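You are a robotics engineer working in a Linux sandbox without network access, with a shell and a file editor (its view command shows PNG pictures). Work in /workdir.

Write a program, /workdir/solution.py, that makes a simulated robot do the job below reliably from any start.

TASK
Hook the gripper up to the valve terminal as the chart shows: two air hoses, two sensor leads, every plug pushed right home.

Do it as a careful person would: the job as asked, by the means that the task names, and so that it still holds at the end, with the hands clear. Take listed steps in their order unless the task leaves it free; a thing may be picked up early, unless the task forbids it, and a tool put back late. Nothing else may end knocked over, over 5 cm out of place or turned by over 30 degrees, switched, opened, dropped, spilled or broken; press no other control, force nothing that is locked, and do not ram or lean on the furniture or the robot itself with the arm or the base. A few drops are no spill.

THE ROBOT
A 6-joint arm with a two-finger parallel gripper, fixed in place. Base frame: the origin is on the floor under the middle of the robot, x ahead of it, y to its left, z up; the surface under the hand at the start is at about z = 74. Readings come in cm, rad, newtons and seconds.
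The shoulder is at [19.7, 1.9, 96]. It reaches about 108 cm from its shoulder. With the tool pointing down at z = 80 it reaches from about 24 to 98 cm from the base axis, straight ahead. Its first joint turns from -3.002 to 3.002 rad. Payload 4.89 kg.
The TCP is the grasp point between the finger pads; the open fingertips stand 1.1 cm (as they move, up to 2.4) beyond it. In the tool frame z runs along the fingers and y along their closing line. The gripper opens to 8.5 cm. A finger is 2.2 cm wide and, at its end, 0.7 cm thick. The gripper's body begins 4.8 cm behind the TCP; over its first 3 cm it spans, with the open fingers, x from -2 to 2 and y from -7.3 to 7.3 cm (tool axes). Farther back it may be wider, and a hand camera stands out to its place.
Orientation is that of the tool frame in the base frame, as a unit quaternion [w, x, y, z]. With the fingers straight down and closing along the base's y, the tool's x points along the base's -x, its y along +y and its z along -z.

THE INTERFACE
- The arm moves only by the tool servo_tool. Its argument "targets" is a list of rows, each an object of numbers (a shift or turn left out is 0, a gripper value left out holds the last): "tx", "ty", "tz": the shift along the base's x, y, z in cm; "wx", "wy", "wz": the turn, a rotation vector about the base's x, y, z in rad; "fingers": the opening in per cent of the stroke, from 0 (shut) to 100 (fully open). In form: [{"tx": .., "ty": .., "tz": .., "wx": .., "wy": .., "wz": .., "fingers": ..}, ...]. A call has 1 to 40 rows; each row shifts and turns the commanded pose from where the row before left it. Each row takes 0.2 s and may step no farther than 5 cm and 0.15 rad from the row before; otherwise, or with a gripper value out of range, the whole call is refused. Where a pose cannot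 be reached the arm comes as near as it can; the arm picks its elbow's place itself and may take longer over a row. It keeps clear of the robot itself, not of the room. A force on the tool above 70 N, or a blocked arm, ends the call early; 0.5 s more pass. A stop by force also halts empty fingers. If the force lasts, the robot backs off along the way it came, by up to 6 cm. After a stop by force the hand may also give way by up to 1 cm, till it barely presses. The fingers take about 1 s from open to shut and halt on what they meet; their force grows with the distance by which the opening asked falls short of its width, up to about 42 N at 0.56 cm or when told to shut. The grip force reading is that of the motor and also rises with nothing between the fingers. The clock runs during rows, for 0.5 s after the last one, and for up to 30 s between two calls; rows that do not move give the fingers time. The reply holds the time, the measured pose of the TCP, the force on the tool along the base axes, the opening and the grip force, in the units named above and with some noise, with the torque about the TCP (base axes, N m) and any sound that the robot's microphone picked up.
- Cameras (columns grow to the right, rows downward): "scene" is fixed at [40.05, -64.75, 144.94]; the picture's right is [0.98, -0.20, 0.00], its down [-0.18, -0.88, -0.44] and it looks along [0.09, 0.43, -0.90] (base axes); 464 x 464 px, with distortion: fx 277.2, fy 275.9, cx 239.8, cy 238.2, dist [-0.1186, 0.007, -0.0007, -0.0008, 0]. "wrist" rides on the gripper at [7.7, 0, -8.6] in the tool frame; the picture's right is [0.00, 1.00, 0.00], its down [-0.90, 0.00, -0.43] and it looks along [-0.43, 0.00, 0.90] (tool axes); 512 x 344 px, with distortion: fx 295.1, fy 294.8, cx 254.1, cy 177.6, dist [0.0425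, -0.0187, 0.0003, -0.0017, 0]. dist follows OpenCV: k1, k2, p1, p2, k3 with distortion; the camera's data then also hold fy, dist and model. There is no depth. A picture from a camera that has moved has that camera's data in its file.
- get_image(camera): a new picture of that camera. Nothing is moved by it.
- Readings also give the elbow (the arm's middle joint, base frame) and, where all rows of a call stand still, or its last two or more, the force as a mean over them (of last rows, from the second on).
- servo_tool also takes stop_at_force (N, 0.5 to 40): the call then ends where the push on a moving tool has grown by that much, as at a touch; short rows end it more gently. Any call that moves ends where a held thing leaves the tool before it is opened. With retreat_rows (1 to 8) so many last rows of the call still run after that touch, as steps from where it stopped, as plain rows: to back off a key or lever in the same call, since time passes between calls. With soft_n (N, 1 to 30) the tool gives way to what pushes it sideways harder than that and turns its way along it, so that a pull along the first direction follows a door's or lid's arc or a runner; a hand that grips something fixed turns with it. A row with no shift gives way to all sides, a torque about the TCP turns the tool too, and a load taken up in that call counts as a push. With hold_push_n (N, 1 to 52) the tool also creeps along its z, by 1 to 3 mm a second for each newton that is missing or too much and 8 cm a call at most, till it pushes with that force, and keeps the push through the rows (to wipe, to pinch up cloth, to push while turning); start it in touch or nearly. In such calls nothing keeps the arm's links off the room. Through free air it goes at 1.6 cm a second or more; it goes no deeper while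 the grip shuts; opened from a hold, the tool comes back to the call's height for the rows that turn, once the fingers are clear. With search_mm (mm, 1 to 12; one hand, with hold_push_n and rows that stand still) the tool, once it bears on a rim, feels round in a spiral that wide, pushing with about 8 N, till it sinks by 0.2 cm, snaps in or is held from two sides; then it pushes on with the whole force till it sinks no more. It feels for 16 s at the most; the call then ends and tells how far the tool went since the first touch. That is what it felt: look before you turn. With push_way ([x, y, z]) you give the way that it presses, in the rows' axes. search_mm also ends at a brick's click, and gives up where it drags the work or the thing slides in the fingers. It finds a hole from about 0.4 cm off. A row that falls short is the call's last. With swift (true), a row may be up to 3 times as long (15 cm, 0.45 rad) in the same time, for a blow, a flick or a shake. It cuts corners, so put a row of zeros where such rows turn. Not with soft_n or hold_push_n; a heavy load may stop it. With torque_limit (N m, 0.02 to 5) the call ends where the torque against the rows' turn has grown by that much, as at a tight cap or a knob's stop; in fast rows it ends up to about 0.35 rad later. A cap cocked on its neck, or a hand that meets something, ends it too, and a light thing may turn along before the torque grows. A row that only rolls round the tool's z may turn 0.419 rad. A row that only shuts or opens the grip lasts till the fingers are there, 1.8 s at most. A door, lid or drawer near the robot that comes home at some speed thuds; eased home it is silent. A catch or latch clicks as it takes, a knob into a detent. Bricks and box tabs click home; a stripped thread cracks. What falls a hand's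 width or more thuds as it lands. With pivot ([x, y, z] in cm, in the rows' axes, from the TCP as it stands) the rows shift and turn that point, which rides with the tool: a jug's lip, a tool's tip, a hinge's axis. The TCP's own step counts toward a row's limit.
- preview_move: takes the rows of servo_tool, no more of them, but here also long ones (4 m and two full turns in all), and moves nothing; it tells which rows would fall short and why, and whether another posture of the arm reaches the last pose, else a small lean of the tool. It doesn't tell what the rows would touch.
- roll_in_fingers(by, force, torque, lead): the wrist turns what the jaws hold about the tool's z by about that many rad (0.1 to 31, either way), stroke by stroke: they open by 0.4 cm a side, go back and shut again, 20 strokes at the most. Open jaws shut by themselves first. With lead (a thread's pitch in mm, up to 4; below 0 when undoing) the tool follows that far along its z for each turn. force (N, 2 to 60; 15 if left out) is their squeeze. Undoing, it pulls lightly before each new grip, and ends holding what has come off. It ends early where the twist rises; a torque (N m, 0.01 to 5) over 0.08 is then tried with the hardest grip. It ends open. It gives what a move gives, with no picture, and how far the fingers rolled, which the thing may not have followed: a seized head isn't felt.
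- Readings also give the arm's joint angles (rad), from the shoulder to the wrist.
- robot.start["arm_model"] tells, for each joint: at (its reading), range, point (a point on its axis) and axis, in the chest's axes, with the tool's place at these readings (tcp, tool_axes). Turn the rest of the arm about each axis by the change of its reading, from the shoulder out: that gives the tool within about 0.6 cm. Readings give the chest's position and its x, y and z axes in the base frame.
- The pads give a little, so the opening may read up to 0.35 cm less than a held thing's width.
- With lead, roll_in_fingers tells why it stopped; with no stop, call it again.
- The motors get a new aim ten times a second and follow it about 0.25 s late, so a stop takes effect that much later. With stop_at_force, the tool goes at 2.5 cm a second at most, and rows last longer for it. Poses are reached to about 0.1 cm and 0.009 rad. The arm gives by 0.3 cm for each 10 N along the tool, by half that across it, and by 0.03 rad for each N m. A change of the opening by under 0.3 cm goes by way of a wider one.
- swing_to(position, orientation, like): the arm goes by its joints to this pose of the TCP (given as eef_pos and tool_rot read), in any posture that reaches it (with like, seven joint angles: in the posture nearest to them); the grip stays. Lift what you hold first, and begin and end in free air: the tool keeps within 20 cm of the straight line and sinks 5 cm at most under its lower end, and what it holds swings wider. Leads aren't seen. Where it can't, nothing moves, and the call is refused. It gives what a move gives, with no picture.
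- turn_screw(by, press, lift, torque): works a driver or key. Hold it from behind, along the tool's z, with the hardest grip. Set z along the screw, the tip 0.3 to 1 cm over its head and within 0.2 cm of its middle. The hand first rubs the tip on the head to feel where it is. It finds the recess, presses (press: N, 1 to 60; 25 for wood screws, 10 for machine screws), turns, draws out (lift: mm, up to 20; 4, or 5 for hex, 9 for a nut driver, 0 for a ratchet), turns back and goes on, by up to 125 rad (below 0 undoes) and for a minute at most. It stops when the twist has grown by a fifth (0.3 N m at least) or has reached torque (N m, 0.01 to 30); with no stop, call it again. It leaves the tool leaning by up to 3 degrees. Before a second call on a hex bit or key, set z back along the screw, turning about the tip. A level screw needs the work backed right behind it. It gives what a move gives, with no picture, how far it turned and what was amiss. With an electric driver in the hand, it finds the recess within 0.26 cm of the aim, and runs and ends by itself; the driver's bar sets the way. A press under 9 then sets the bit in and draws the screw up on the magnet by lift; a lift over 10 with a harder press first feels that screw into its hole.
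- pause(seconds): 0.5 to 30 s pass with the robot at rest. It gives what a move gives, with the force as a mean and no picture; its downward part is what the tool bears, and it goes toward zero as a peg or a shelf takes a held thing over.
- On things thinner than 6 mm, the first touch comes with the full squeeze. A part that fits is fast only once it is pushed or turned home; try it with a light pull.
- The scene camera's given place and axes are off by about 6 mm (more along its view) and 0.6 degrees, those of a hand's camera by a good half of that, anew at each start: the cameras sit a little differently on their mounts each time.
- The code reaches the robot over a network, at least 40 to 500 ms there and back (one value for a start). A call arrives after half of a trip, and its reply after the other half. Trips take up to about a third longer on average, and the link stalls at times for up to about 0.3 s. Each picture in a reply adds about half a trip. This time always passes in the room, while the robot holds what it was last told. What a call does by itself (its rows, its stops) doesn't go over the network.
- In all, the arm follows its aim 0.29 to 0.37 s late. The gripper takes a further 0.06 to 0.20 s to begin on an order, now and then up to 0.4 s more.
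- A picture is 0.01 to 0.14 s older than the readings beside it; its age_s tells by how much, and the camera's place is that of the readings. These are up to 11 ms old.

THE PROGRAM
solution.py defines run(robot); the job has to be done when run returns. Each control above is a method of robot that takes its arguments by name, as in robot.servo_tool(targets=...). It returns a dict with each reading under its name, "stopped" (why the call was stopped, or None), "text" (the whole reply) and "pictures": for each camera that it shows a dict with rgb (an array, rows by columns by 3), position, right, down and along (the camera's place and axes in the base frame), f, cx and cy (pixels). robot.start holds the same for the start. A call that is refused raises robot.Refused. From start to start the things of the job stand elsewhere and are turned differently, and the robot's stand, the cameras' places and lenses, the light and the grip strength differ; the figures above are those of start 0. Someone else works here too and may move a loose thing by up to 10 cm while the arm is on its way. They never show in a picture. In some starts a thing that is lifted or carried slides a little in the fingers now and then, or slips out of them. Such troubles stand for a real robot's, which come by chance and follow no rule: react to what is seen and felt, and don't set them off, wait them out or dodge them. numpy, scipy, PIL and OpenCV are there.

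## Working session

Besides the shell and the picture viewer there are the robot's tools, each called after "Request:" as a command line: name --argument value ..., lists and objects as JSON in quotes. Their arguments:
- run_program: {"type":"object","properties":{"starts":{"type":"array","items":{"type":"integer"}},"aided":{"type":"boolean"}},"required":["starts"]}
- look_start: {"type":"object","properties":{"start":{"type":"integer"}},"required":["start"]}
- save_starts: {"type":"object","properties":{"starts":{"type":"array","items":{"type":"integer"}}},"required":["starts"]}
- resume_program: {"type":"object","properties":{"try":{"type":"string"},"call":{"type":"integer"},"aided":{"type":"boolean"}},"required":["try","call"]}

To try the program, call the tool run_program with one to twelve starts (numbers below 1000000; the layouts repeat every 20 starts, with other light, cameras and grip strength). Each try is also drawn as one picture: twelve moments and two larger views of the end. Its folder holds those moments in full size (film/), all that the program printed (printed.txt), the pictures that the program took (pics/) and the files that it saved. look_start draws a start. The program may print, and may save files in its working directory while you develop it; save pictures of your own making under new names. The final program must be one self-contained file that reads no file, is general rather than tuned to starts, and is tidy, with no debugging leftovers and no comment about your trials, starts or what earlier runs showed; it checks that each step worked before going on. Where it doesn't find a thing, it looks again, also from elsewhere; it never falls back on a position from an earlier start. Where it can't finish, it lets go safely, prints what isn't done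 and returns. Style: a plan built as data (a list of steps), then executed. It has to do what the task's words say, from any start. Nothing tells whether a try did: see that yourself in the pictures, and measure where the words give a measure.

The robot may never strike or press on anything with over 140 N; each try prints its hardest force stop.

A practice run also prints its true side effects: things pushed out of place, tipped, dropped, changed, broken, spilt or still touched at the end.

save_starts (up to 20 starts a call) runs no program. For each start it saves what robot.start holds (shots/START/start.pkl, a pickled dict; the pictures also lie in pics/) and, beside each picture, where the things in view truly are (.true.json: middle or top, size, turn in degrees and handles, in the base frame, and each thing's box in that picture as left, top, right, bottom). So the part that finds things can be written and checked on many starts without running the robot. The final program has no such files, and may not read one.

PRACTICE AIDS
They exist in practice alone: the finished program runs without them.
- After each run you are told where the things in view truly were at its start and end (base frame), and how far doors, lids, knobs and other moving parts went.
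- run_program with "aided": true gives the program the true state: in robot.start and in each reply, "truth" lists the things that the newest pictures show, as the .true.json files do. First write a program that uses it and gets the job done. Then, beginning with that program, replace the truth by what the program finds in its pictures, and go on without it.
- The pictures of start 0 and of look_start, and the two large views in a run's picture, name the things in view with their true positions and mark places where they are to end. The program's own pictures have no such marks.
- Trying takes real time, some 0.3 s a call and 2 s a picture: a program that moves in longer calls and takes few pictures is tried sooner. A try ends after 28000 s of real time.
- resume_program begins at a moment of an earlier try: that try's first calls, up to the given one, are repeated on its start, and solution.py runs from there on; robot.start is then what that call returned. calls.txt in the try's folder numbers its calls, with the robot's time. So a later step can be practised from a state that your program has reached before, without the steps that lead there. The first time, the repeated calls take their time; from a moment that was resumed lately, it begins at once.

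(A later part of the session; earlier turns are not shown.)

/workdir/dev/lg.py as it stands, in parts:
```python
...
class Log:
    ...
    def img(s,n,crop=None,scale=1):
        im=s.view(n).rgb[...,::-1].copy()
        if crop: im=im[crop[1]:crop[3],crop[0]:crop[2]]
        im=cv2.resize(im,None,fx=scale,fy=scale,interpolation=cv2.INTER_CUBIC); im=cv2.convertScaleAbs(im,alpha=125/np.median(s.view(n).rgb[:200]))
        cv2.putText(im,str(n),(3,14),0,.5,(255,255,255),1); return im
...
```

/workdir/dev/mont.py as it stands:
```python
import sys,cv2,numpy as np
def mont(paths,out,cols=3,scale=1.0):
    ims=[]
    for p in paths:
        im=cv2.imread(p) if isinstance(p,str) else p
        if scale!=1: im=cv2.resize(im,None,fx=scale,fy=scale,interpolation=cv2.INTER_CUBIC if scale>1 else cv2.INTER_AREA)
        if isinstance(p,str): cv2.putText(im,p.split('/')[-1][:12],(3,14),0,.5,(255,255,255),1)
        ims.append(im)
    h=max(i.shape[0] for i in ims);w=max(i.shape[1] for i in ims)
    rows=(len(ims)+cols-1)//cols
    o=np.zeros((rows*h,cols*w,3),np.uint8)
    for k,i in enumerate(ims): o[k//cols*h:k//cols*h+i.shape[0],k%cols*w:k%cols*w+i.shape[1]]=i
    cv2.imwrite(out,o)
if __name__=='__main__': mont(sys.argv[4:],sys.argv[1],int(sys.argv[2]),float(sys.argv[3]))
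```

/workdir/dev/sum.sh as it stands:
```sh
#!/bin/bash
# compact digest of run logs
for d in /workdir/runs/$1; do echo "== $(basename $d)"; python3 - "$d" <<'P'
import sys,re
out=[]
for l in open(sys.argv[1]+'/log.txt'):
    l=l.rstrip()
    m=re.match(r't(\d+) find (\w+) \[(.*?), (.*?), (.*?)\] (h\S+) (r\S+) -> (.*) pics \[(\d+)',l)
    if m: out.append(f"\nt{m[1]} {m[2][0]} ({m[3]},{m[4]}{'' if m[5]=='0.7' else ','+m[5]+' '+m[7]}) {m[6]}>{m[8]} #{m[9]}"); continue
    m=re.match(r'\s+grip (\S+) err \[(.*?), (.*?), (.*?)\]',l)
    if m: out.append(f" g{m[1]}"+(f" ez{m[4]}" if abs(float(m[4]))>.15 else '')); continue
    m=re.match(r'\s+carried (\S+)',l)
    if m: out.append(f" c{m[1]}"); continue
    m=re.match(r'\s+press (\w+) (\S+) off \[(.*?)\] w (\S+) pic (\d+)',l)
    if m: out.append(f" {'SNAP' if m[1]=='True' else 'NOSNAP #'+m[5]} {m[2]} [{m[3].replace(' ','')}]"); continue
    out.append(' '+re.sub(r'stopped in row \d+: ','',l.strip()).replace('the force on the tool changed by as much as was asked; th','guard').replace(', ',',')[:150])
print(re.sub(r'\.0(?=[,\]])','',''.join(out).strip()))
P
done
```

```bash
cd /workdir && dev/sum.sh '018_*' | sed -E 's/ c1\.[0-9]+ SNAP [0-9.]+s \[[^]]*\]/ OK/; s/^t[0-9]+ //' | awk '/^==/{printf "\n%s\n",$0;next} /^[rbyg] \([^)]*\) h-?[0-9]+>[A-Z0-9 ]+ #[0-9]+( \+ \[[^]]*\] h-?[0-9]+)? g1\.[3-6][0-9]* OK$/{printf "%s ok; ",$1;next} {print}'
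```

```text
== 018_start21
r (10.3,-25.4) h15>CLOSE #6 + [12,-30] h15 tow [4,-31] h-3 CABLE by [-19,6] g0.51/7N
r (-2.8,-23.4) h-12>CLOSE #11 + [-7,-25] h-169 tow [-8,-22] h-26 CABLE by [-4,4] g0.5/7N ez0.18
r ok; r ok; b (0.2,21.5) h-16>B #40 + [1,26] h-16 tow [1,26] h-16 by [-8,2] g1.59
b ok; b ok; y (9.4,33.7) h-26>IN 1 #65 + [12,38] h-24 tow [7,41] h-5 CABLE by [-20,-1] g0.36/3N
y (8.6,34.1) h-25>IN 1 #70 + [-10,36] h-51 tow [4,37] h-25 CABLE by [-16,-7] g0.33/3N
y ok; y ok; g ok; g ok; 
== 018_start22
r ok; r ok; b ok; b ok; y (-0.5,27.6) h38>IN 1 #50 + [-3,31] h38 tow [-4,31] h38 by [-4,-1] g1.47
y ok; y ok; g (0,-25.8) h-2>S2 #71 + [-0,-31] h-4 tow [-1,-31] h-4 by [-8,1] g1.46
g ok; g ok; 
== 018_start24
r ok; r ok; b ok; b ok; y (17,21.3) h16>IN 1 #42 + [16,26] h17 tow [1,28] h-19 CABLE by [-23,8] g0.38/4N
y ok; y (-10.5,25.7) h89>S1 #55 g1.47 stop 394.4 [-10.45,25.33,10.45] w 0.0 F [0.2,0.8,0.2] ['heard: thud'] None !! carry 394.4 the plug slipped out of the fingers !! insert 394.4 the plug slipped out of the fingers rest yellow [-9.5,25.7,0.7] h45 r0
y ok; g (6.8,-31.6) h19>S2 #69 + [8,-36] h18 tow [8,-36] h18 by [-19,5] g1.49
g (-11.1,-29.9) h76>S2 #74 + [7,-32] h18 tow [6,-32] h18 by [-13,-4] g1.48
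g ok; g ok; 
== 018_start26
r (4.8,-23.3) h5>CLOSE #6 + [5,-28] h3 tow [-3,-29] h11 CABLE by [-17,-3] g0.42/10N
r (-2.7,-24.7,1.0 r-10) h-2>CLOSE #11 + [-12,-37] h-40 tow [-11,-24] h-14 CABLE by [-4,4] g0.43/8N
r ok; r ok; b ok; b ok; y (3.7,22.2) h6>IN 1 #60 + [3,27] h6 tow [3,27] h6 by [-11,-1] g1.47
y (3.8,22.2) h4>IN 1 #65 + [-7,26] h-15 tow [-4,22] h6 CABLE by [-11,-1] g0.34/5N
y ok; y ok; g (11.4,-37.0) h-34>S2 #86 + [9,-41] h-35 tow [8,-41] h-35 by [-16,6] g1.46
g (-7.7,-35.6) h-34>S2 #91 + [11,-37] h-33 tow [11,-37] h-33 by [-17,11] g1.49
g ok; g ok; 
== 018_start36
r (-3.8,-18.2) h-29>CLOSE #6 + [-6,-22] h-29 tow [-9,-15] h-33 CABLE by [-3,2] g0.42/7N
r ok; r (-10.5,-15.1) h-62>A #19 g1.6 stop 149.9 [-10.74,-14.59,8.34] w 0.0 F [-0.3,0.7,0] [] the held thing left the tool; the commanded pose is now t !! carry 149.9 the plug slipped out of the fingers !! insert 149.9 the plug slipped out of the fingers rest red [-9.5,-15.1,0.7] h-45 r0
r ok; b (2,22.4) h12>B #37 + [1,27] h12 tow [0,27] h12 by [-8,-2] g1.6
b (-1.5,22.0) h20>B #42 + [-6,26] h19 tow [-8,20] h24 CABLE by [-5,-2] g0.44/7N
b ok; b ok; y (8.1,32.4) h-13>IN 1 #63 + [9,37] h-12 tow [4,39] h-18 CABLE by [-17,-10] g0.35/3N
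y (-7.9,23.5) h-49>IN 1 #68 + [8,32] h-14 tow [1,34] h-14 CABLE by [-14,-0] g0.37/5N
y ok; y ok; g (12.7,-32.0) h5>S2 #89 + [13,-37] h3 tow [13,-37] h3 by [-20,-1] g1.47
g ok; g (2.7,-21.3) h-44>IN 2 #114 !! plan_tow 779.1 the hand cannot get at the green plug or its cable !! tow 779.1 the hand cannot get at the green plug or its cable
g (2.7,-21.3) h-44>IN 2 #118 !! plan_tow 787.2 the hand cannot get at the green plug or its cable !! tow 787.2 the hand cannot get at the green plug or its cable
g (2.7,-21.3) h-44>IN 2 #122 !! plan_tow 795.4 the hand cannot get at the green plug or its cable !! tow 795.4 the hand cannot get at the green plug or its cable
g (2.7,-21.3) h-44>IN 2 #126 !! plan_tow 803.4 the hand cannot get at the green plug or its cable !! tow 803.4 the hand cannot get at the green plug or its cable
g (2.8,-21.3) h-44>IN 2 #130 !! plan_tow 811.4 the hand cannot get at the green plug or its cable !! tow 811.4 the hand cannot get at the green plug or its cable
g (2.7,-21.3) h-44>IN 2 #134 !! plan_tow 819.3 the hand cannot get at the green plug or its cable !! tow 819.3 the hand cannot get at the green plug or its cable
g (2.7,-21.3) h-44>IN 2 #138 !! plan_tow 827.5 the hand cannot get at the green plug or its cable !! tow 827.5 the hand cannot get at the green plug or its cable
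g (2.8,-21.3) h-44>IN 2 #142 !! plan_tow 835.4 the hand cannot get at the green plug or its cable !! tow 835.4 the hand cannot get at the green plug or its cable
g (2.7,-21.3) h-44>IN 2 #146 !! plan_tow 843.7 the hand cannot get at the green plug or its cable !! tow 843.7 the hand cannot get at the green plug or its cable
g (2.8,-21.3) h-44>IN 2 #150 !! plan_tow 851.6 the hand cannot get at the green plug or its cable !! tow 851.6 the hand cannot get at the green plug or its cable
g (2.7,-21.3) h-44>IN 2 #154 !! plan_tow 859.9 the hand cannot get at the green plug or its cable !! tow 859.9 the hand cannot get at the green plug or its cable
g (2.7,-21.3) h-44>IN 2 #158 !! plan_tow 867.8 the hand cannot get at the green plug or its cable !! tow 867.8 the hand cannot get at the green plug or its cable
g (2.7,-21.3) h-44>IN 2 #162 !! plan_tow 876.0 the hand cannot get at the green plug or its cable !! tow 876.0 the hand cannot get at the green plug or its cable
g (2.8,-21.3) h-44>IN 2 #166 !! plan_tow 884.0 the hand cannot get at the green plug or its cable !! tow 884.0 the hand cannot get at the green plug or its cable
g (2.7,-21.3) h-44>IN 2 #170 !! plan_tow 892.0 the hand cannot get at the green plug or its cable !! tow 892.0 the hand cannot get at the green plug or its cable
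g (2.8,-21.3) h-44>IN 2 #174 !! plan_tow 900.0 the hand cannot get at the green plug or its cable !! tow 900.0 the hand cannot get at the green plug or its cable
g (2.7,-21.3) h-44>IN 2 #178 !! plan_tow 908.1 the hand cannot get at the green plug or its cable !! tow 908.1 the hand cannot get at the green plug or its cable
g (2.7,-21.3) h-44>IN 2 #182 !! plan_tow 916.1 the hand cannot get at the green plug or its cable !! tow 916.1 the hand cannot get at the green plug or its cable NOT HOME green [-1.5,-15.7,4.5] h-0 r0 [-0.06,-0.15,-0.38] 186
g (2.7,-21.3) h-50>IN 2 #198 !! plan_tow 951.6 the hand cannot get at the green plug or its cable !! tow 951.6 the hand cannot get at the green plug or its cable
g (2.7,-21.3) h-44>IN 2 #202 !! plan_tow 959.9 the hand cannot get at the green plug or its cable !! tow 959.9 the hand cannot get at the green plug or its cable
g (2.7,-21.3) h-44>IN 2 #206 !! plan_tow 967.9 the hand cannot get at the green plug or its cable !! tow 967.9 the hand cannot get at the green plug or its cable
g (2.7,-21.3) h-44>IN 2 #210 !! plan_tow 975.8 the hand cannot get at the green plug or its cable !! tow 975.8 the hand cannot get at the green plug or its cable
g (2.8,-21.3) h-44>IN 2 #214 !! plan_tow 983.8 the hand cannot get at the green plug or its cable !! tow 983.8 the hand cannot get at the green plug or its cable
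g (2.7,-21.4) h-44>IN 2 #218 !! plan_tow 991.9 the hand cannot get at the green plug or its cable !! tow 991.9 the hand cannot get at the green plug or its cable
g (2.7,-21.3) h-44>IN 2 #222 !! plan_tow 1000.8 the hand cannot get at the green plug or its cable !! tow 1000.8 the hand cannot get at the green plug or its cable
g (2.7,-21.3) h-43>IN 2 #226 !! plan_tow 1009.8 the hand cannot get at the green plug or its cable !! tow 1009.8 the hand cannot get at the green plug or its cable
g (2.7,-21.3) h-44>IN 2 #230 !! plan_tow 1018.0 the hand cannot get at the green plug or its cable !! tow 1018.0 the hand cannot get at the green plug or its cable
g (2.7,-21.3) h-44>IN 2 #234 !! plan_tow 1026.0 the hand cannot get at the green plug or its cable !! tow 1026.0 the hand cannot get at the green plug or its cable
g (2.8,-21.3) h-44>IN 2 #238 !! plan_tow 1034.9 the hand cannot get at the green plug or its cable !! tow 1034.9 the hand cannot get at the green plug or its cable
g (2.7,-21.3) h-44>IN 2 #242 !! plan_tow 1043.2 the hand cannot get at the green plug or its cable !! tow 1043.2 the hand cannot get at the green plug or its cable
g (2.7,-21.3) h-44>IN 2 #246 !! plan_tow 1051.2 the hand cannot get at the green plug or its cable !! tow 1051.2 the hand cannot get at the green plug or its cable
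g (2.8,-21.3) h-44>IN 2 #250 !! plan_tow 1060.1 the hand cannot get at the green plug or its cable !! tow 1060.1 the hand cannot get at the green plug or its cable
g (2.7,-21.3) h-44>IN 2 #254 !! plan_tow 1068.2 the hand cannot get at the green plug or its cable !! tow 1068.2 the hand cannot get at the green plug or its cable
g (2.7,-21.3) h-44>IN 2 #258 !! plan_tow 1076.1 the hand cannot get at the green plug or its cable !! tow 1076.1 the hand cannot get at the green plug or its cable
g (2.8,-21.3) h-44>IN 2 #262 !! plan_tow 1084.6 the hand cannot get at the green plug or its cable !! tow 1084.6 the hand cannot get at the green plug or its cable
g (2.7,-21.3) h-44>IN 2 #266 !! plan_tow 1092.6 the hand cannot get at the green plug or its cable !! tow 1092.6 the hand cannot get at the green plug or its cable
g (2.7,-21.3) h-44>IN 2 #270 !! plan_tow 1101.5 the hand cannot get at the green plug or its cable !! tow 1101.5 the hand cannot get at the green plug or its cable
g (2.7,-21.3) h-43>IN 2 #274 !! plan_tow 1110.7 the hand cannot get at the green plug or its cable !! tow 1110.7 the hand cannot get at the green plug or its cable

== 018_start37
r (-2.8,-24.1) h-24>CLOSE #6 + [-5,-29] h-23 tow [-5,-28] h-23 by [-4,2] g1.6
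r (-2.9,-24.1) h-21>CLOSE #11 + [-8,-27] h-19 tow [-8,-22] h-25 CABLE by [-4,2] g0.4/29N
r ok; r ok; b ok; b ok; y (0.4,28.9) h-31>IN 1 #60 + [3,33] h-30 tow [-4,38] h-36 CABLE by [-10,-5] g0.39/5N
y ok; y ok; g (11,-33.4) h32>S2 #85 + [14,-37] h31 tow [13,-38] h31 by [-24,0] g1.49
g (-10.6,-35.2) h93>S2 #94 g1.45 ez0.17 OK
g (-1.6,-22.3) h-63>IN 2 #110 !! plan_tow 600.1 the hand cannot get at the green plug or its cable !! tow 600.1 the hand cannot get at the green plug or its cable
g (-1.6,-22.3) h-63>IN 2 #114 !! plan_tow 606.2 the hand cannot get at the green plug or its cable !! tow 606.2 the hand cannot get at the green plug or its cable
g (-1.6,-22.3) h-63>IN 2 #118 !! plan_tow 612.2 the hand cannot get at the green plug or its cable !! tow 612.2 the hand cannot get at the green plug or its cable
g (-1.6,-22.3) h-63>IN 2 #122 !! plan_tow 618.2 the hand cannot get at the green plug or its cable !! tow 618.2 the hand cannot get at the green plug or its cable
g (-1.6,-22.3) h-63>IN 2 #126 !! plan_tow 624.2 the hand cannot get at the green plug or its cable !! tow 624.2 the hand cannot get at the green plug or its cable
g (-1.6,-22.3) h-63>IN 2 #130 !! plan_tow 630.2 the hand cannot get at the green plug or its cable !! tow 630.2 the hand cannot get at the green plug or its cable
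g (-1.6,-22.3) h-63>IN 2 #134 !! plan_tow 636.5 the hand cannot get at the green plug or its cable !! tow 636.5 the hand cannot get at the green plug or its cable
g (-1.6,-22.3) h-63>IN 2 #138 !! plan_tow 642.4 the hand cannot get at the green plug or its cable !! tow 642.4 the hand cannot get at the green plug or its cable
g (-1.6,-22.3) h-63>IN 2 #142 !! plan_tow 648.4 the hand cannot get at the green plug or its cable !! tow 648.4 the hand cannot get at the green plug or its cable
g (-1.6,-22.3) h-62>IN 2 #146 !! plan_tow 654.6 the hand cannot get at the green plug or its cable !! tow 654.6 the hand cannot get at the green plug or its cable
g (-1.6,-22.3) h-63>IN 2 #150 !! plan_tow 660.7 the hand cannot get at the green plug or its cable !! tow 660.7 the hand cannot get at the green plug or its cable
g (-1.6,-22.3) h-63>IN 2 #154 !! plan_tow 666.8 the hand cannot get at the green plug or its cable !! tow 666.8 the hand cannot get at the green plug or its cable
g (-1.6,-22.3) h-63>IN 2 #158 !! plan_tow 672.8 the hand cannot get at the green plug or its cable !! tow 672.8 the hand cannot get at the green plug or its cable
g (-1.6,-22.3) h-63>IN 2 #162 !! plan_tow 679.1 the hand cannot get at the green plug or its cable !! tow 679.1 the hand cannot get at the green plug or its cable
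g (-1.6,-22.3) h-63>IN 2 #166 !! plan_tow 685.1 the hand cannot get at the green plug or its cable !! tow 685.1 the hand cannot get at the green plug or its cable
g (-1.6,-22.3) h-63>IN 2 #170 !! plan_tow 691.3 the hand cannot get at the green plug or its cable !! tow 691.3 the hand cannot get at the green plug or its cable
g (-1.6,-22.3) h-63>IN 2 #174 !! plan_tow 697.2 the hand cannot get at the green plug or its cable !! tow 697.2 the hand cannot get at the green plug or its cable
g (-1.6,-22.3) h-63>IN 2 #178 !! plan_tow 703.2 the hand cannot get at the green plug or its cable !! tow 703.2 the hand cannot get at the green plug or its cable NOT HOME green [-1.5,-15.7,4.5] h0 r0 [-0.44,-0.02,-0.04] 182
g (-1.6,-22.3) h-63>IN 2 #190 !! plan_tow 724.1 the hand cannot get at the green plug or its cable !! tow 724.1 the hand cannot get at the green plug or its cable
g (-1.6,-22.3) h-62>IN 2 #194 !! plan_tow 730.2 the hand cannot get at the green plug or its cable !! tow 730.2 the hand cannot get at the green plug or its cable
g (-1.6,-22.3) h-63>IN 2 #198 !! plan_tow 736.2 the hand cannot get at the green plug or its cable !! tow 736.2 the hand cannot get at the green plug or its cable
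g (-1.6,-22.3) h-62>IN 2 #202 !! plan_tow 742.3 the hand cannot get at the green plug or its cable !! tow 742.3 the hand cannot get at the green plug or its cable
g (-1.6,-22.3) h-63>IN 2 #206 !! plan_tow 748.3 the hand cannot get at the green plug or its cable !! tow 748.3 the hand cannot get at the green plug or its cable
g (-1.6,-22.3) h-62>IN 2 #210 !! plan_tow 754.4 the hand cannot get at the green plug or its cable !! tow 754.4 the hand cannot get at the green plug or its cable
g (-1.6,-22.3) h-63>IN 2 #214 !! plan_tow 760.4 the hand cannot get at the green plug or its cable !! tow 760.4 the hand cannot get at the green plug or its cable
g (-1.6,-22.3) h-63>IN 2 #218 !! plan_tow 766.4 the hand cannot get at the green plug or its cable !! tow 766.4 the hand cannot get at the green plug or its cable
g (-1.6,-22.3) h-63>IN 2 #222 !! plan_tow 772.4 the hand cannot get at the green plug or its cable !! tow 772.4 the hand cannot get at the green plug or its cable
g (-1.6,-22.3) h-63>IN 2 #226 !! plan_tow 778.4 the hand cannot get at the green plug or its cable !! tow 778.4 the hand cannot get at the green plug or its cable
g (-1.6,-22.3) h-63>IN 2 #230 !! plan_tow 784.4 the hand cannot get at the green plug or its cable !! tow 784.4 the hand cannot get at the green plug or its cable
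g (-1.6,-22.3) h-63>IN 2 #234 !! plan_tow 790.4 the hand cannot get at the green plug or its cable !! tow 790.4 the hand cannot get at the green plug or its cable
g (-1.6,-22.3) h-62>IN 2 #238 !! plan_tow 796.4 the hand cannot get at the green plug or its cable !! tow 796.4 the hand cannot get at the green plug or its cable
g (-1.6,-22.3) h-63>IN 2 #242 !! plan_tow 802.3 the hand cannot get at the green plug or its cable !! tow 802.3 the hand cannot get at the green plug or its cable
g (-1.6,-22.3) h-63>IN 2 #246 !! plan_tow 808.3 the hand cannot get at the green plug or its cable !! tow 808.3 the hand cannot get at the green plug or its cable
g (-1.6,-22.3) h-63>IN 2 #250 !! plan_tow 814.3 the hand cannot get at the green plug or its cable !! tow 814.3 the hand cannot get at the green plug or its cable
g (-1.6,-22.3) h-63>IN 2 #254 !! plan_tow 820.2 the hand cannot get at the green plug or its cable !! tow 820.2 the hand cannot get at the green plug or its cable
g (-1.6,-22.3) h-62>IN 2 #258 !! plan_tow 826.2 the hand cannot get at the green plug or its cable !! tow 826.2 the hand cannot get at the green plug or its cable
g (-1.6,-22.3) h-63>IN 2 #262 !! plan_tow 832.2 the hand cannot get at the green plug or its cable !! tow 832.2 the hand cannot get at the green plug or its cable
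g (-1.6,-22.3) h-63>IN 2 #266 !! plan_tow 838.5 the hand cannot get at the green plug or its cable !! tow 838.5 the hand cannot get at the green plug or its cable

== 018_start38
r (-0.7,-23.1) h8>CLOSE #8 + [0,-28] h4 tow [-0,-28] h4 by [-8,-1] g1.6
r ok; r ok; b (-12.7,23.2) h34>B #41 + [-15,27] h34 g1.61 stop 198.2 [-13.05,22.95,10.38] w 0.03 F [-0.6,0.1,-0.3] ['heard: thud'] the held thing left the tool; the commanded pose is now t !! carry 198.2 the plug slipped out of the fingers !! insert 198.2 the plug slipped out of the fingers rest blue [-12,23.2,0.7] h34 r0
b ok; b ok; y ok; y ok; g (-4,-33.8) h-4>S2 #87 + [-4,-38] h-7 tow [-5,-38] h-7 by [-4,0] g1.49
g ok; g ok; 
== 018_start39
r ok; r ok; b (-6.1,11.3) h-14>B #34 + [-5,16] h-14 tow [-6,16] h-14 by [-4,1] g1.58
b ok; b ok; y (4.7,28.9) h4>IN 1 #55 + [4,34] h5 tow [4,34] h5 by [-11,-1] g1.49
y (4.8,28.9) h3>IN 1 #60 + [-6,33] h-13 tow [-1,29] h5 CABLE by [-11,-1] g0.37/3N
y ok; y ok; g (-6.2,-34.8) h29>S2 #81 + [-4,-39] h29 tow [-4,-39] h29 by [-4,-1] g1.46
g (-6.2,-34.8) h29>S2 #86 + [-7,-40] h38 g1.5 stop 539.0 [-14.95,-27.79,10.54] w 1.5 F [-0.5,-1.3,-1.1] [] guard !! carry 539.0 the plug or its cable caught on something !! insert 539.0 the plug or its cable caught on something rest green [-7,-32.8,0.7] h29 r0 c1.5
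g (-7,-32.5) h19>S2 #93 + [-8,-40] h42 g1.33 stop 589.1 [-14.91,-28.03,10.41] w 1.28 F [-1.3,-4.3,-2.2] [] guard !! carry 589.1 the plug or its cable caught on something !! insert 589.1 the plug or its cable caught on something rest green [-7,-32.5,0.7] h19 r0 stop 595.6 [-10.1,-31.66,10.24] w 1.28 F [-5.9,-4.6,-2.9] [] guard !! carry 595.6 the plug or its cable caught on something
g (-9,-31.4) h1>S2 #99 + [-8,-40] h42 tow [-10,-31] h1 by [-4,-0] g1.33
g (-12.8,-31.0) h-11>S2 #104 + [-8,-40] h44 g1.46 stop 659.8 [-15.06,-27.74,10.46] w 1.46 F [-3,-5,-2.6] [] guard !! carry 659.8 the plug or its cable caught on something !! insert 659.8 the plug or its cable caught on something rest green [-12,-31,0.7] h-11 r0 stop 665.1 [-11.84,-29.53,10.32] w 1.5 F [-4.4,-5.7,-2.6] [] guard !! carry 665.1 the plug or its cable caught on something
g (-17.3,-24.6) h109>S2 #110 + [-8,-40] h43 tow [-18,-24] h-71 by [4,-2] g1.49 stop 698.2 [-14.03,-25.59,4.03] w 1.49 F [-1.6,-2.8,-0.9] [] guard !! tow 701.4 the green lead would not come further
g (-13.7,-26.4,1.0 r6) h94>S2 #115 + [-8,-40] h43 tow [-14,-26] h-86 by [0,-4] g1.46
g (-12.7,-29.0) h93>S2 #120 + [-8,-40] h45 g1.49 stop 768.8 [-15.23,-27.5,10.31] w 1.31 F [-2.7,-4.2,-1.9] [] guard !! carry 768.8 the plug or its cable caught on something !! insert 768.8 the plug or its cable caught on something rest green [-12,-29,0.7] h45 r0 stop 773.7 [-13.17,-28.51,10.35] w 1.31 F [-4.9,-6,-4.1] [] guard !! carry 773.7 the plug or its cable caught on something
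g (-11.2,-28.3,1.1 r-22) h32>S2 #126 + [-8,-40] h43 g1.47 rest green [-12,-28.3,0.7] h32 r0 stop 804.1 [-11.45,-28.51,8.51] w 1.47 F [-3.7,-3.7,-2.5] [] guard !! carry 804.1 the plug or its cable caught on something
g (-10.4,-28.7) h62>S2 #132 + [-8,-40] h42 tow [-14,-32] h28 CABLE by [-4,-2] g0.28/32N
g (-13.3,-30.7) h49>S2 #137 + [-8,-40] h46 g1.52 stop 869.9 [-15.06,-28.03,10.32] w 1.52 F [-2.5,-3.3,-1.5] [] guard !! carry 869.9 the plug or its cable caught on something !! insert 869.9 the plug or its cable caught on something rest green [-14.5,-30.7,0.7] h45 r0 stop 875.2 [-11.81,-29.86,10.24] w 1.53 F [-4.6,-5.3,-3.1] [] guard !! carry 875.2 the plug or its cable caught on something
g (-10.9,-29.2) h5>S2 #143 + [-8,-40] h43 g1.51 stop 905.6 [-11.93,-29.46,9.21] w 1.48 F [-4.3,-4.2,-3] [] guard !! carry 905.6 the plug or its cable caught on something !! insert 905.6 the plug or its cable caught on something rest green [-12,-29.2,0.7] h5 r0 stop 910.2 [-10.34,-29.11,10.74] w 0.0 F [0.7,0.4,0.1] ['heard: thud'] the held thing left the tool; the commanded pose is now t !! carry 910.2 the plug slipped out of the fingers
g (-11.5,-30.1) h-5>S2 #149 + [-8,-40] h42 tow [-12,-30] h-5 by [-4,0] g1.32
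g (-15.5,-29.6) h-6>S2 #154 + [-8,-40] h45 g1.29 stop 972.8 [-16.28,-28.23,10.49] w 1.29 F [-2.7,-4.1,-3.6] [] guard !! carry 972.8 the plug or its cable caught on something !! insert 972.8 the plug or its cable caught on something rest green [-14.5,-29.6,0.7] h-6 r0 stop 977.4 [-14.76,-28.78,10.2] w 1.34 F [-3.5,-6.4,-2.7] [] guard !! carry 977.4 the plug or its cable caught on something
g (-15.4,-26.1) h87>S2 #160 + [-8,-40] h44 g1.5 stop 1009.6 [-15.6,-27.11,8.33] w 1.5 F [-3.5,-3.5,-2.6] [] guard !! carry 1009.6 the plug or its cable caught on something !! insert 1009.6 the plug or its cable caught on something rest green [-14.5,-26.1,0.7] h45 r0 stop 1011.5 [-15.81,-27.23,9.59] w 1.5 F [-4.6,-5,-2.5] [] guard !! carry 1011.5 the plug or its cable caught on something
g (-15.6,-26.3) h87>S2 #166 + [-8,-40] h45 tow [-18,-32] h47 CABLE by [-1,-4] g0.27/31N
g (-14.3,-28.3) h113>S2 #171 + [-8,-40] h44 tow [-15,-28] h-67 by [6,1] g1.51 stop 1076.4 [-11.11,-26.94,3.9] w 1.5 F [-4.3,-3.9,-0.6] [] guard !! tow 1080.0 the green lead would not come further
g (-10.9,-27.7) h94>S2 #176 + [-8,-40] h42 g1.35 stop 1108.8 [-11.14,-28.8,8.95] w 1.32 F [-3.7,-4.3,-1.4] [] guard !! carry 1108.8 the plug or its cable caught on something !! insert 1108.8 the plug or its cable caught on something rest green [-12,-27.7,0.7] h45 r0 stop 1116.0 [-10.8,-29.11,10.32] w 1.32 F [-6.4,-7,-4.4] [] guard !! carry 1116.0 the plug or its cable caught on something
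g (-9.6,-28.8) h20>S2 #182 + [-8,-40] h42 tow [-18,-35] h48 CABLE by [-3,-3] g0.36/5N
g (-11.6,-29.5) h24>S2 #187 + [-8,-40] h44 g1.47 stop 1182.3 [-15.14,-28,10.46] w 1.47 F [-2.4,-3.5,-2.3] [] guard !! carry 1182.3 the plug or its cable caught on something !! insert 1182.3 the plug or its cable caught on something rest green [-12,-29.5,0.7] h24 r0 stop 1187.5 [-12.63,-29.05,10.24] w 1.53 F [-6.6,-6.7,-3] [] guard !! carry 1187.5 the plug or its cable caught on something NOT HOME green [-1.5,12.1,4.5] h0 r0 [0.4,-0,-0.01] 193 NOT HOME green [-1.5,-15.7,4.5] h0 r0 [0,0.03,0.05] 193
g (-11.8,-28.3) h1>S2 #197 + [-8,-40] h43 g1.34 stop 1226.6 [-12.75,-28.54,8.6] w 1.34 F [-3.2,-3.5,-1.6] [] guard !! carry 1226.6 the plug or its cable caught on something !! insert 1226.6 the plug or its cable caught on something rest green [-12,-28.3,0.7] h1 r0 stop 1228.5 [-13.02,-28.75,10.12] w 1.34 F [-4.2,-6.4,-4] [] guard !! carry 1228.5 the plug or its cable caught on something
g (-12.1,-28.2) h2>S2 #203 + [-8,-40] h43 g1.48 stop 1259.1 [-13.09,-28.39,9.15] w 1.48 F [-2.4,-4.1,-2.2] [] guard !! carry 1259.1 the plug or its cable caught on something !! insert 1259.1 the plug or its cable caught on something rest green [-12,-28.2,0.7] h2 r0 stop 1263.8 [-11.68,-28.15,10.68] w 0.02 F [0.4,0.6,-0.1] ['heard: thud'] the held thing left the tool; the commanded pose is now t !! carry 1263.8 the plug slipped out of the fingers
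g (-9.2,-31.8) h-4>S2 #209 + [-8,-40] h43 tow [-10,-32] h-4 by [-4,0] g1.52
g (-13.1,-31.2) h-6>S2 #214 + [-8,-40] h44 g1.49 stop 1327.8 [-15.06,-28.83,10.44] w 1.49 F [-2.9,-3,-3.4] [] guard !! carry 1327.8 the plug or its cable caught on something !! insert 1327.8 the plug or its cable caught on something rest green [-12,-31.2,0.7] h-6 r0 stop 1332.6 [-12.25,-29.5,10.57] w 0.0 F [-0.2,-0.5,0] ['heard: thud'] the held thing left the tool; the commanded pose is now t !! carry 1332.6 the plug slipped out of the fingers
g (-9,-35.0) h-38>S2 #220 + [-8,-40] h44 g1.38 ez0.27 stop 1371.5 [-15.2,-28.97,10.47] w 1.32 F [-2.3,-3.9,-1.6] [] guard !! carry 1371.5 the plug or its cable caught on something !! insert 1371.5 the plug or its cable caught on something rest green [-9.5,-33,0.7] h-38 r0 stop 1376.7 [-12.63,-30.55,10.21] w 1.32 F [-5.2,-4.3,-3.6] [] guard !! carry 1376.7 the plug or its cable caught on something stop 1384.5 [-12.57,-30.38,22.96] w 2.61 F [-0.3,-0.7,-0.6] ['heard: thud'] None
g (-10.8,-31.5,1.0 r-21) h35>S2 #226 + [-8,-40] h44 tow [-21,-36] h27 CABLE by [-4,-2] g0.37/5N
g (-14.1,-30.7) h5>S2 #231 + [-8,-40] h33 g1.48 stop 1439.6 [-15.15,-28.99,10.48] w 1.48 F [-2.8,-3.5,-2.8] [] guard !! carry 1439.6 the plug or its cable caught on something !! insert 1439.6 the plug or its cable caught on something rest green [-14.5,-30.7,0.7] h5 r0 stop 1444.2 [-13.48,-29.58,10.38] w 1.48 F [-3.1,-3.3,-2.3] [] guard !! carry 1444.2 the plug or its cable caught on something stop 1452.2 [-13.33,-29.38,23.01] w 2.62 F [-0.4,0.6,-0.4] ['heard: thud'] None
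g (-13,-29.1) h67>S2 #237 + [-8,-40] h43 g1.41 ez0.25 stop 1481.9 [-15.03,-27.4,10.52] w 0.01 F [-1.1,-0.9,0.4] ['heard: thud'] guard !! carry 1481.9 the plug slipped out of the fingers !! insert 1481.9 the plug slipped out of the fingers rest green [-12,-29.1,0.7] h45 r0
g (-18,-24.0) h101>S2 #243 + [-8,-40] h44 tow [-18,-23] h-79 by [2,-4] g1.31
g (-15.7,-27.2) h86>S2 #248 + [-8,-40] h44 g1.33 stop 1546.8 [-15.84,-28.23,10.42] w 1.33 F [-3.1,-3.1,-2.7] [] the force on the tool changed by as much as was asked; t !! carry 1546.8 the plug or its cable caught on something !! insert 1546.8 the plug or its cable caught on something rest green [-14.5,-27.2,0.7] h45 r0 stop 1551.3 [-14.64,-28.42,10.3] w 1.33 F [-5.2,-6.7,-4.2] [] guard !! carry 1551.3 the plug or its cable caught on something
g (-13,-28.5) h32>S2 #254 + [-8,-40] h44 g1.49 stop 1586.1 [-15.07,-28.14,10.51] w 0.0 F [-0.2,-0.2,0.2] ['heard: thud'] guard !! carry 1586.1 the plug slipped out of the fingers !! insert 1586.1 the plug slipped out of the fingers rest green [-12,-28.5,0.7] h32 r0
g (-6.5,-37.9) h-18>S2 #264 + [-8,-41] h31 tow [-12,-38] h6 CABLE by [-4,2] g0.36/3N
g (-10.1,-36.1) h-20>S2 #269 + [-8,-41] h29 g1.48 stop 1656.5 [-15.05,-27.79,10.42] w 1.48 F [-3,-4.1,-2.1] [] guard !! carry 1656.5 the plug or its cable caught on something !! insert 1656.5 the plug or its cable caught on something rest green [-12,-36.1,0.7] h-20 r0 c1.48
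g (-11.9,-36.0) h-37>S2 #276 + [-8,-40] h28 g1.35 stop 1707.4 [-15.09,-27.4,10.36] w 1.29 F [-2.1,-4.7,-1.9] [] guard !! carry 1707.4 the plug or its cable caught on something !! insert 1707.4 the plug or its cable caught on something rest green [-12,-36,0.7] h-37 r0 c1.29
g (-11.7,-35.9) h-37>S2 #283 + [-8,-41] h28 tow [-12,-35] h-37 by [-3,2] g1.32
g (-14.7,-33.3) h-35>S2 #288 + [-8,-40] h27 g1.32 stop 1788.1 [-15.34,-27.43,10.38] w 1.29 F [-0.6,-2.9,-1.7] [] guard !! carry 1788.1 the plug or its cable caught on something !! insert 1788.1 the plug or its cable caught on something rest green [-14.5,-33.3,0.7] h-35 r0 stop 1795.5 [-8.41,-32.9,10.45] w 1.29 F [-3.6,-2.9,-2.8] [] guard !! carry 1795.5 the plug or its cable caught on something
g (-7.4,-32.7) h-1>S2 #294 + [-8,-41] h29 g1.28 stop 1833.7 [-15.02,-28.44,10.53] w 1.28 F [-1.6,-3.5,-2] [] guard !! carry 1833.7 the plug or its cable caught on something !! insert 1833.7 the plug or its cable caught on something rest green [-7,-32.7,0.7] h-1 r0 stop 1840.0 [-10.17,-31.74,10.21] w 1.28 F [-4.7,-4.2,-3.4] [] guard !! carry 1840.0 the plug or its cable caught on something
g (-8.4,-32.5) h-6>S2 #300 + [-8,-41] h29 tow [-22,-39] h42 CABLE by [-3,-3] g0.29/32N
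g (-11,-33.3) h-21>S2 #305 + [-7,-41] h27 g1.48 stop 1907.4 [-15.1,-27.74,10.35] w 1.48 F [-2.8,-4.7,-2] [] guard !! carry 1907.4 the plug or its cable caught on something !! insert 1907.4 the plug or its cable caught on something rest green [-12,-33.3,0.7] h-21 r0 c1.48
g (-11.9,-33.3) h-26>S2 #312 + [-8,-41] h28 g1.49 stop 1956.7 [-15.07,-27.62,10.41] w 1.51 F [-1.8,-2.5,-1.5] [] guard !! carry 1956.7 the plug or its cable caught on something !! insert 1956.7 the plug or its cable caught on something rest green [-12,-33.3,0.7] h-26 r0 c1.46

== 018_start43
r ok; r (-12.5,-24.8) h-70>A #14 tow [-12,-25] h110 by [-3,8] g1.36
r ok; b (0.2,22.8) h-36>B #31 + [3,27] h-31 tow [2,27] h-31 by [-9,-6] g1.58
b (-6.1,19.8) h-75>B #36 + [0,23] h-35 tow [-1,23] h-35 by [-14,1] g1.57
b ok; b (-12.6,11.3,1.0 r5) h90>OPEN #53 g1.6 rest blue [-9.5,13.3,0.7] h45 r0 c1.6
b (-9.7,13.1,1.0 r-17) h50>OPEN #60 g1.6 ez0.18 rest blue [-7,15.1,0.7] h45 r0 c1.6
b (-6.9,15.2,1.0 r-14) h48>OPEN #67 tow [-7,15] h48 by [-3,-3] g1.52
b (-9.1,12.5,1.1 r-19) h56>OPEN #72 g1.45 rest blue [-9.5,12.5,0.7] h45 r0 c1.39
b (-9.1,12.6,1.0 r-16) h47>OPEN #79 g1.53 rest blue [-9.5,12.6,0.7] h45 r0 c1.44
b (-9.3,12.7,1.0 r-18) h48>OPEN #86 tow [-9,13] h48 by [-3,-3] g1.53
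b (-10,12.8,1.0 r-20) h59>OPEN #91 g1.56 rest blue [-9.5,12.8,0.7] h45 r0 c1.56
b ok; y ok; y ok; g (1.5,-23.4) h1>S2 #126 + [2,-28] h2 tow [1,-28] h2 by [-8,-0] g1.49
g (1.5,-23.4) h2>S2 #131 + [-6,-29] h18 tow [-4,-23] h-0 CABLE by [-8,0] g0.34/5N
g ok; g ok; 
== 018_start45
r ok; r ok; b (-3.5,21.4) h9>B #30 + [-4,26] h8 tow [-5,26] h8 by [-4,-1] g1.62
b ok; b ok; y (7.8,30.3) h-25>IN 1 #55 + [10,35] h-24 tow [-2,41] h152 CABLE by [-20,-1] g0.36/6N
y ok; y ok; g (6.1,-31.8) h4>S2 #80 + [6,-37] h2 tow [6,-37] h2 by [-14,-1] g1.48
g ok; g ok; 
== 018_start48
r ok; r ok; b (3.6,23.3) h21>B #30 + [2,28] h22 tow [1,27] h22 by [-10,-4] g1.58
b (-1.4,21.7) h33>B #35 + [-8,25] h33 tow [-7,18] h41 CABLE by [-5,-3] g0.42/10N
b ok; b ok; y (-0.2,33.7) h-15>IN 1 #56 + [1,38] h-15 tow [1,38] h-15 by [-16,-5] g1.48
y (-15,32.4) h-72>IN 1 #61 + [-0,34] h-15 tow [-1,34] h-15 by [-8,2] g1.5
y ok; y ok; g (11.3,-29.5) h-32>S2 #82 + [9,-33] h-34 tow [3,-30] h-32 CABLE by [-16,5] g0.36/8N
g (-7.9,-29.0) h-29>S2 #87 + [11,-30] h-31 tow [-9,-13] h19 CABLE by [-19,-7] g0.35/7N
g ok; g ok; 
== 018_start54
r (-6.1,-15.6) h17>CLOSE #10 + [-5,-20] h16 tow [-5,-20] h16 by [-4,-1] g1.61
r ok; r ok; b (3.6,23.2) h-2>B #35 + [4,28] h-2 tow [3,28] h-2 by [-11,0] g1.61
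b (-1.7,23.8) h9>B #40 + [-6,29] h8 tow [-7,23] h13 CABLE by [-6,-1] g0.45/10N
b ok; b ok; y (13,33.9) h-1>IN 1 #65 + [13,39] h-1 tow [-2,39] h1 CABLE by [-20,-0] g0.35/5N
y ok; y ok; g (9.4,-32.1) h30>S2 #90 + [12,-36] h29 tow [11,-37] h29 by [-20,1] g1.48
g ok; g (-15.9,-16.7) h-103>IN 2 #107 g1.26 OK
```

```bash
cd /workdir/dev && python3 - <<'E'
from lg import *
ims=[]
for d,ns in (('018_start36',(90,95,103,115)),('018_start37',(86,95,103,111)),('018_start39',(82,87,94,105)),('018_start39',(116,188,265,313))):
    L=Log(d)
    for n in ns:
        while L.ev[n]['k']!='pic': n+=1
        im=cv2.resize(L.img(n),None,fx=.8,fy=.8,interpolation=cv2.INTER_AREA); cv2.putText(im,d,(40,14),0,.45,(255,255,255),1); ims.append(im)
cv2.imwrite('../v/a.png',np.vstack([np.hstack(ims[i:i+4]) for i in range(0,16,4)]))
E
```

```text
(no output)
```

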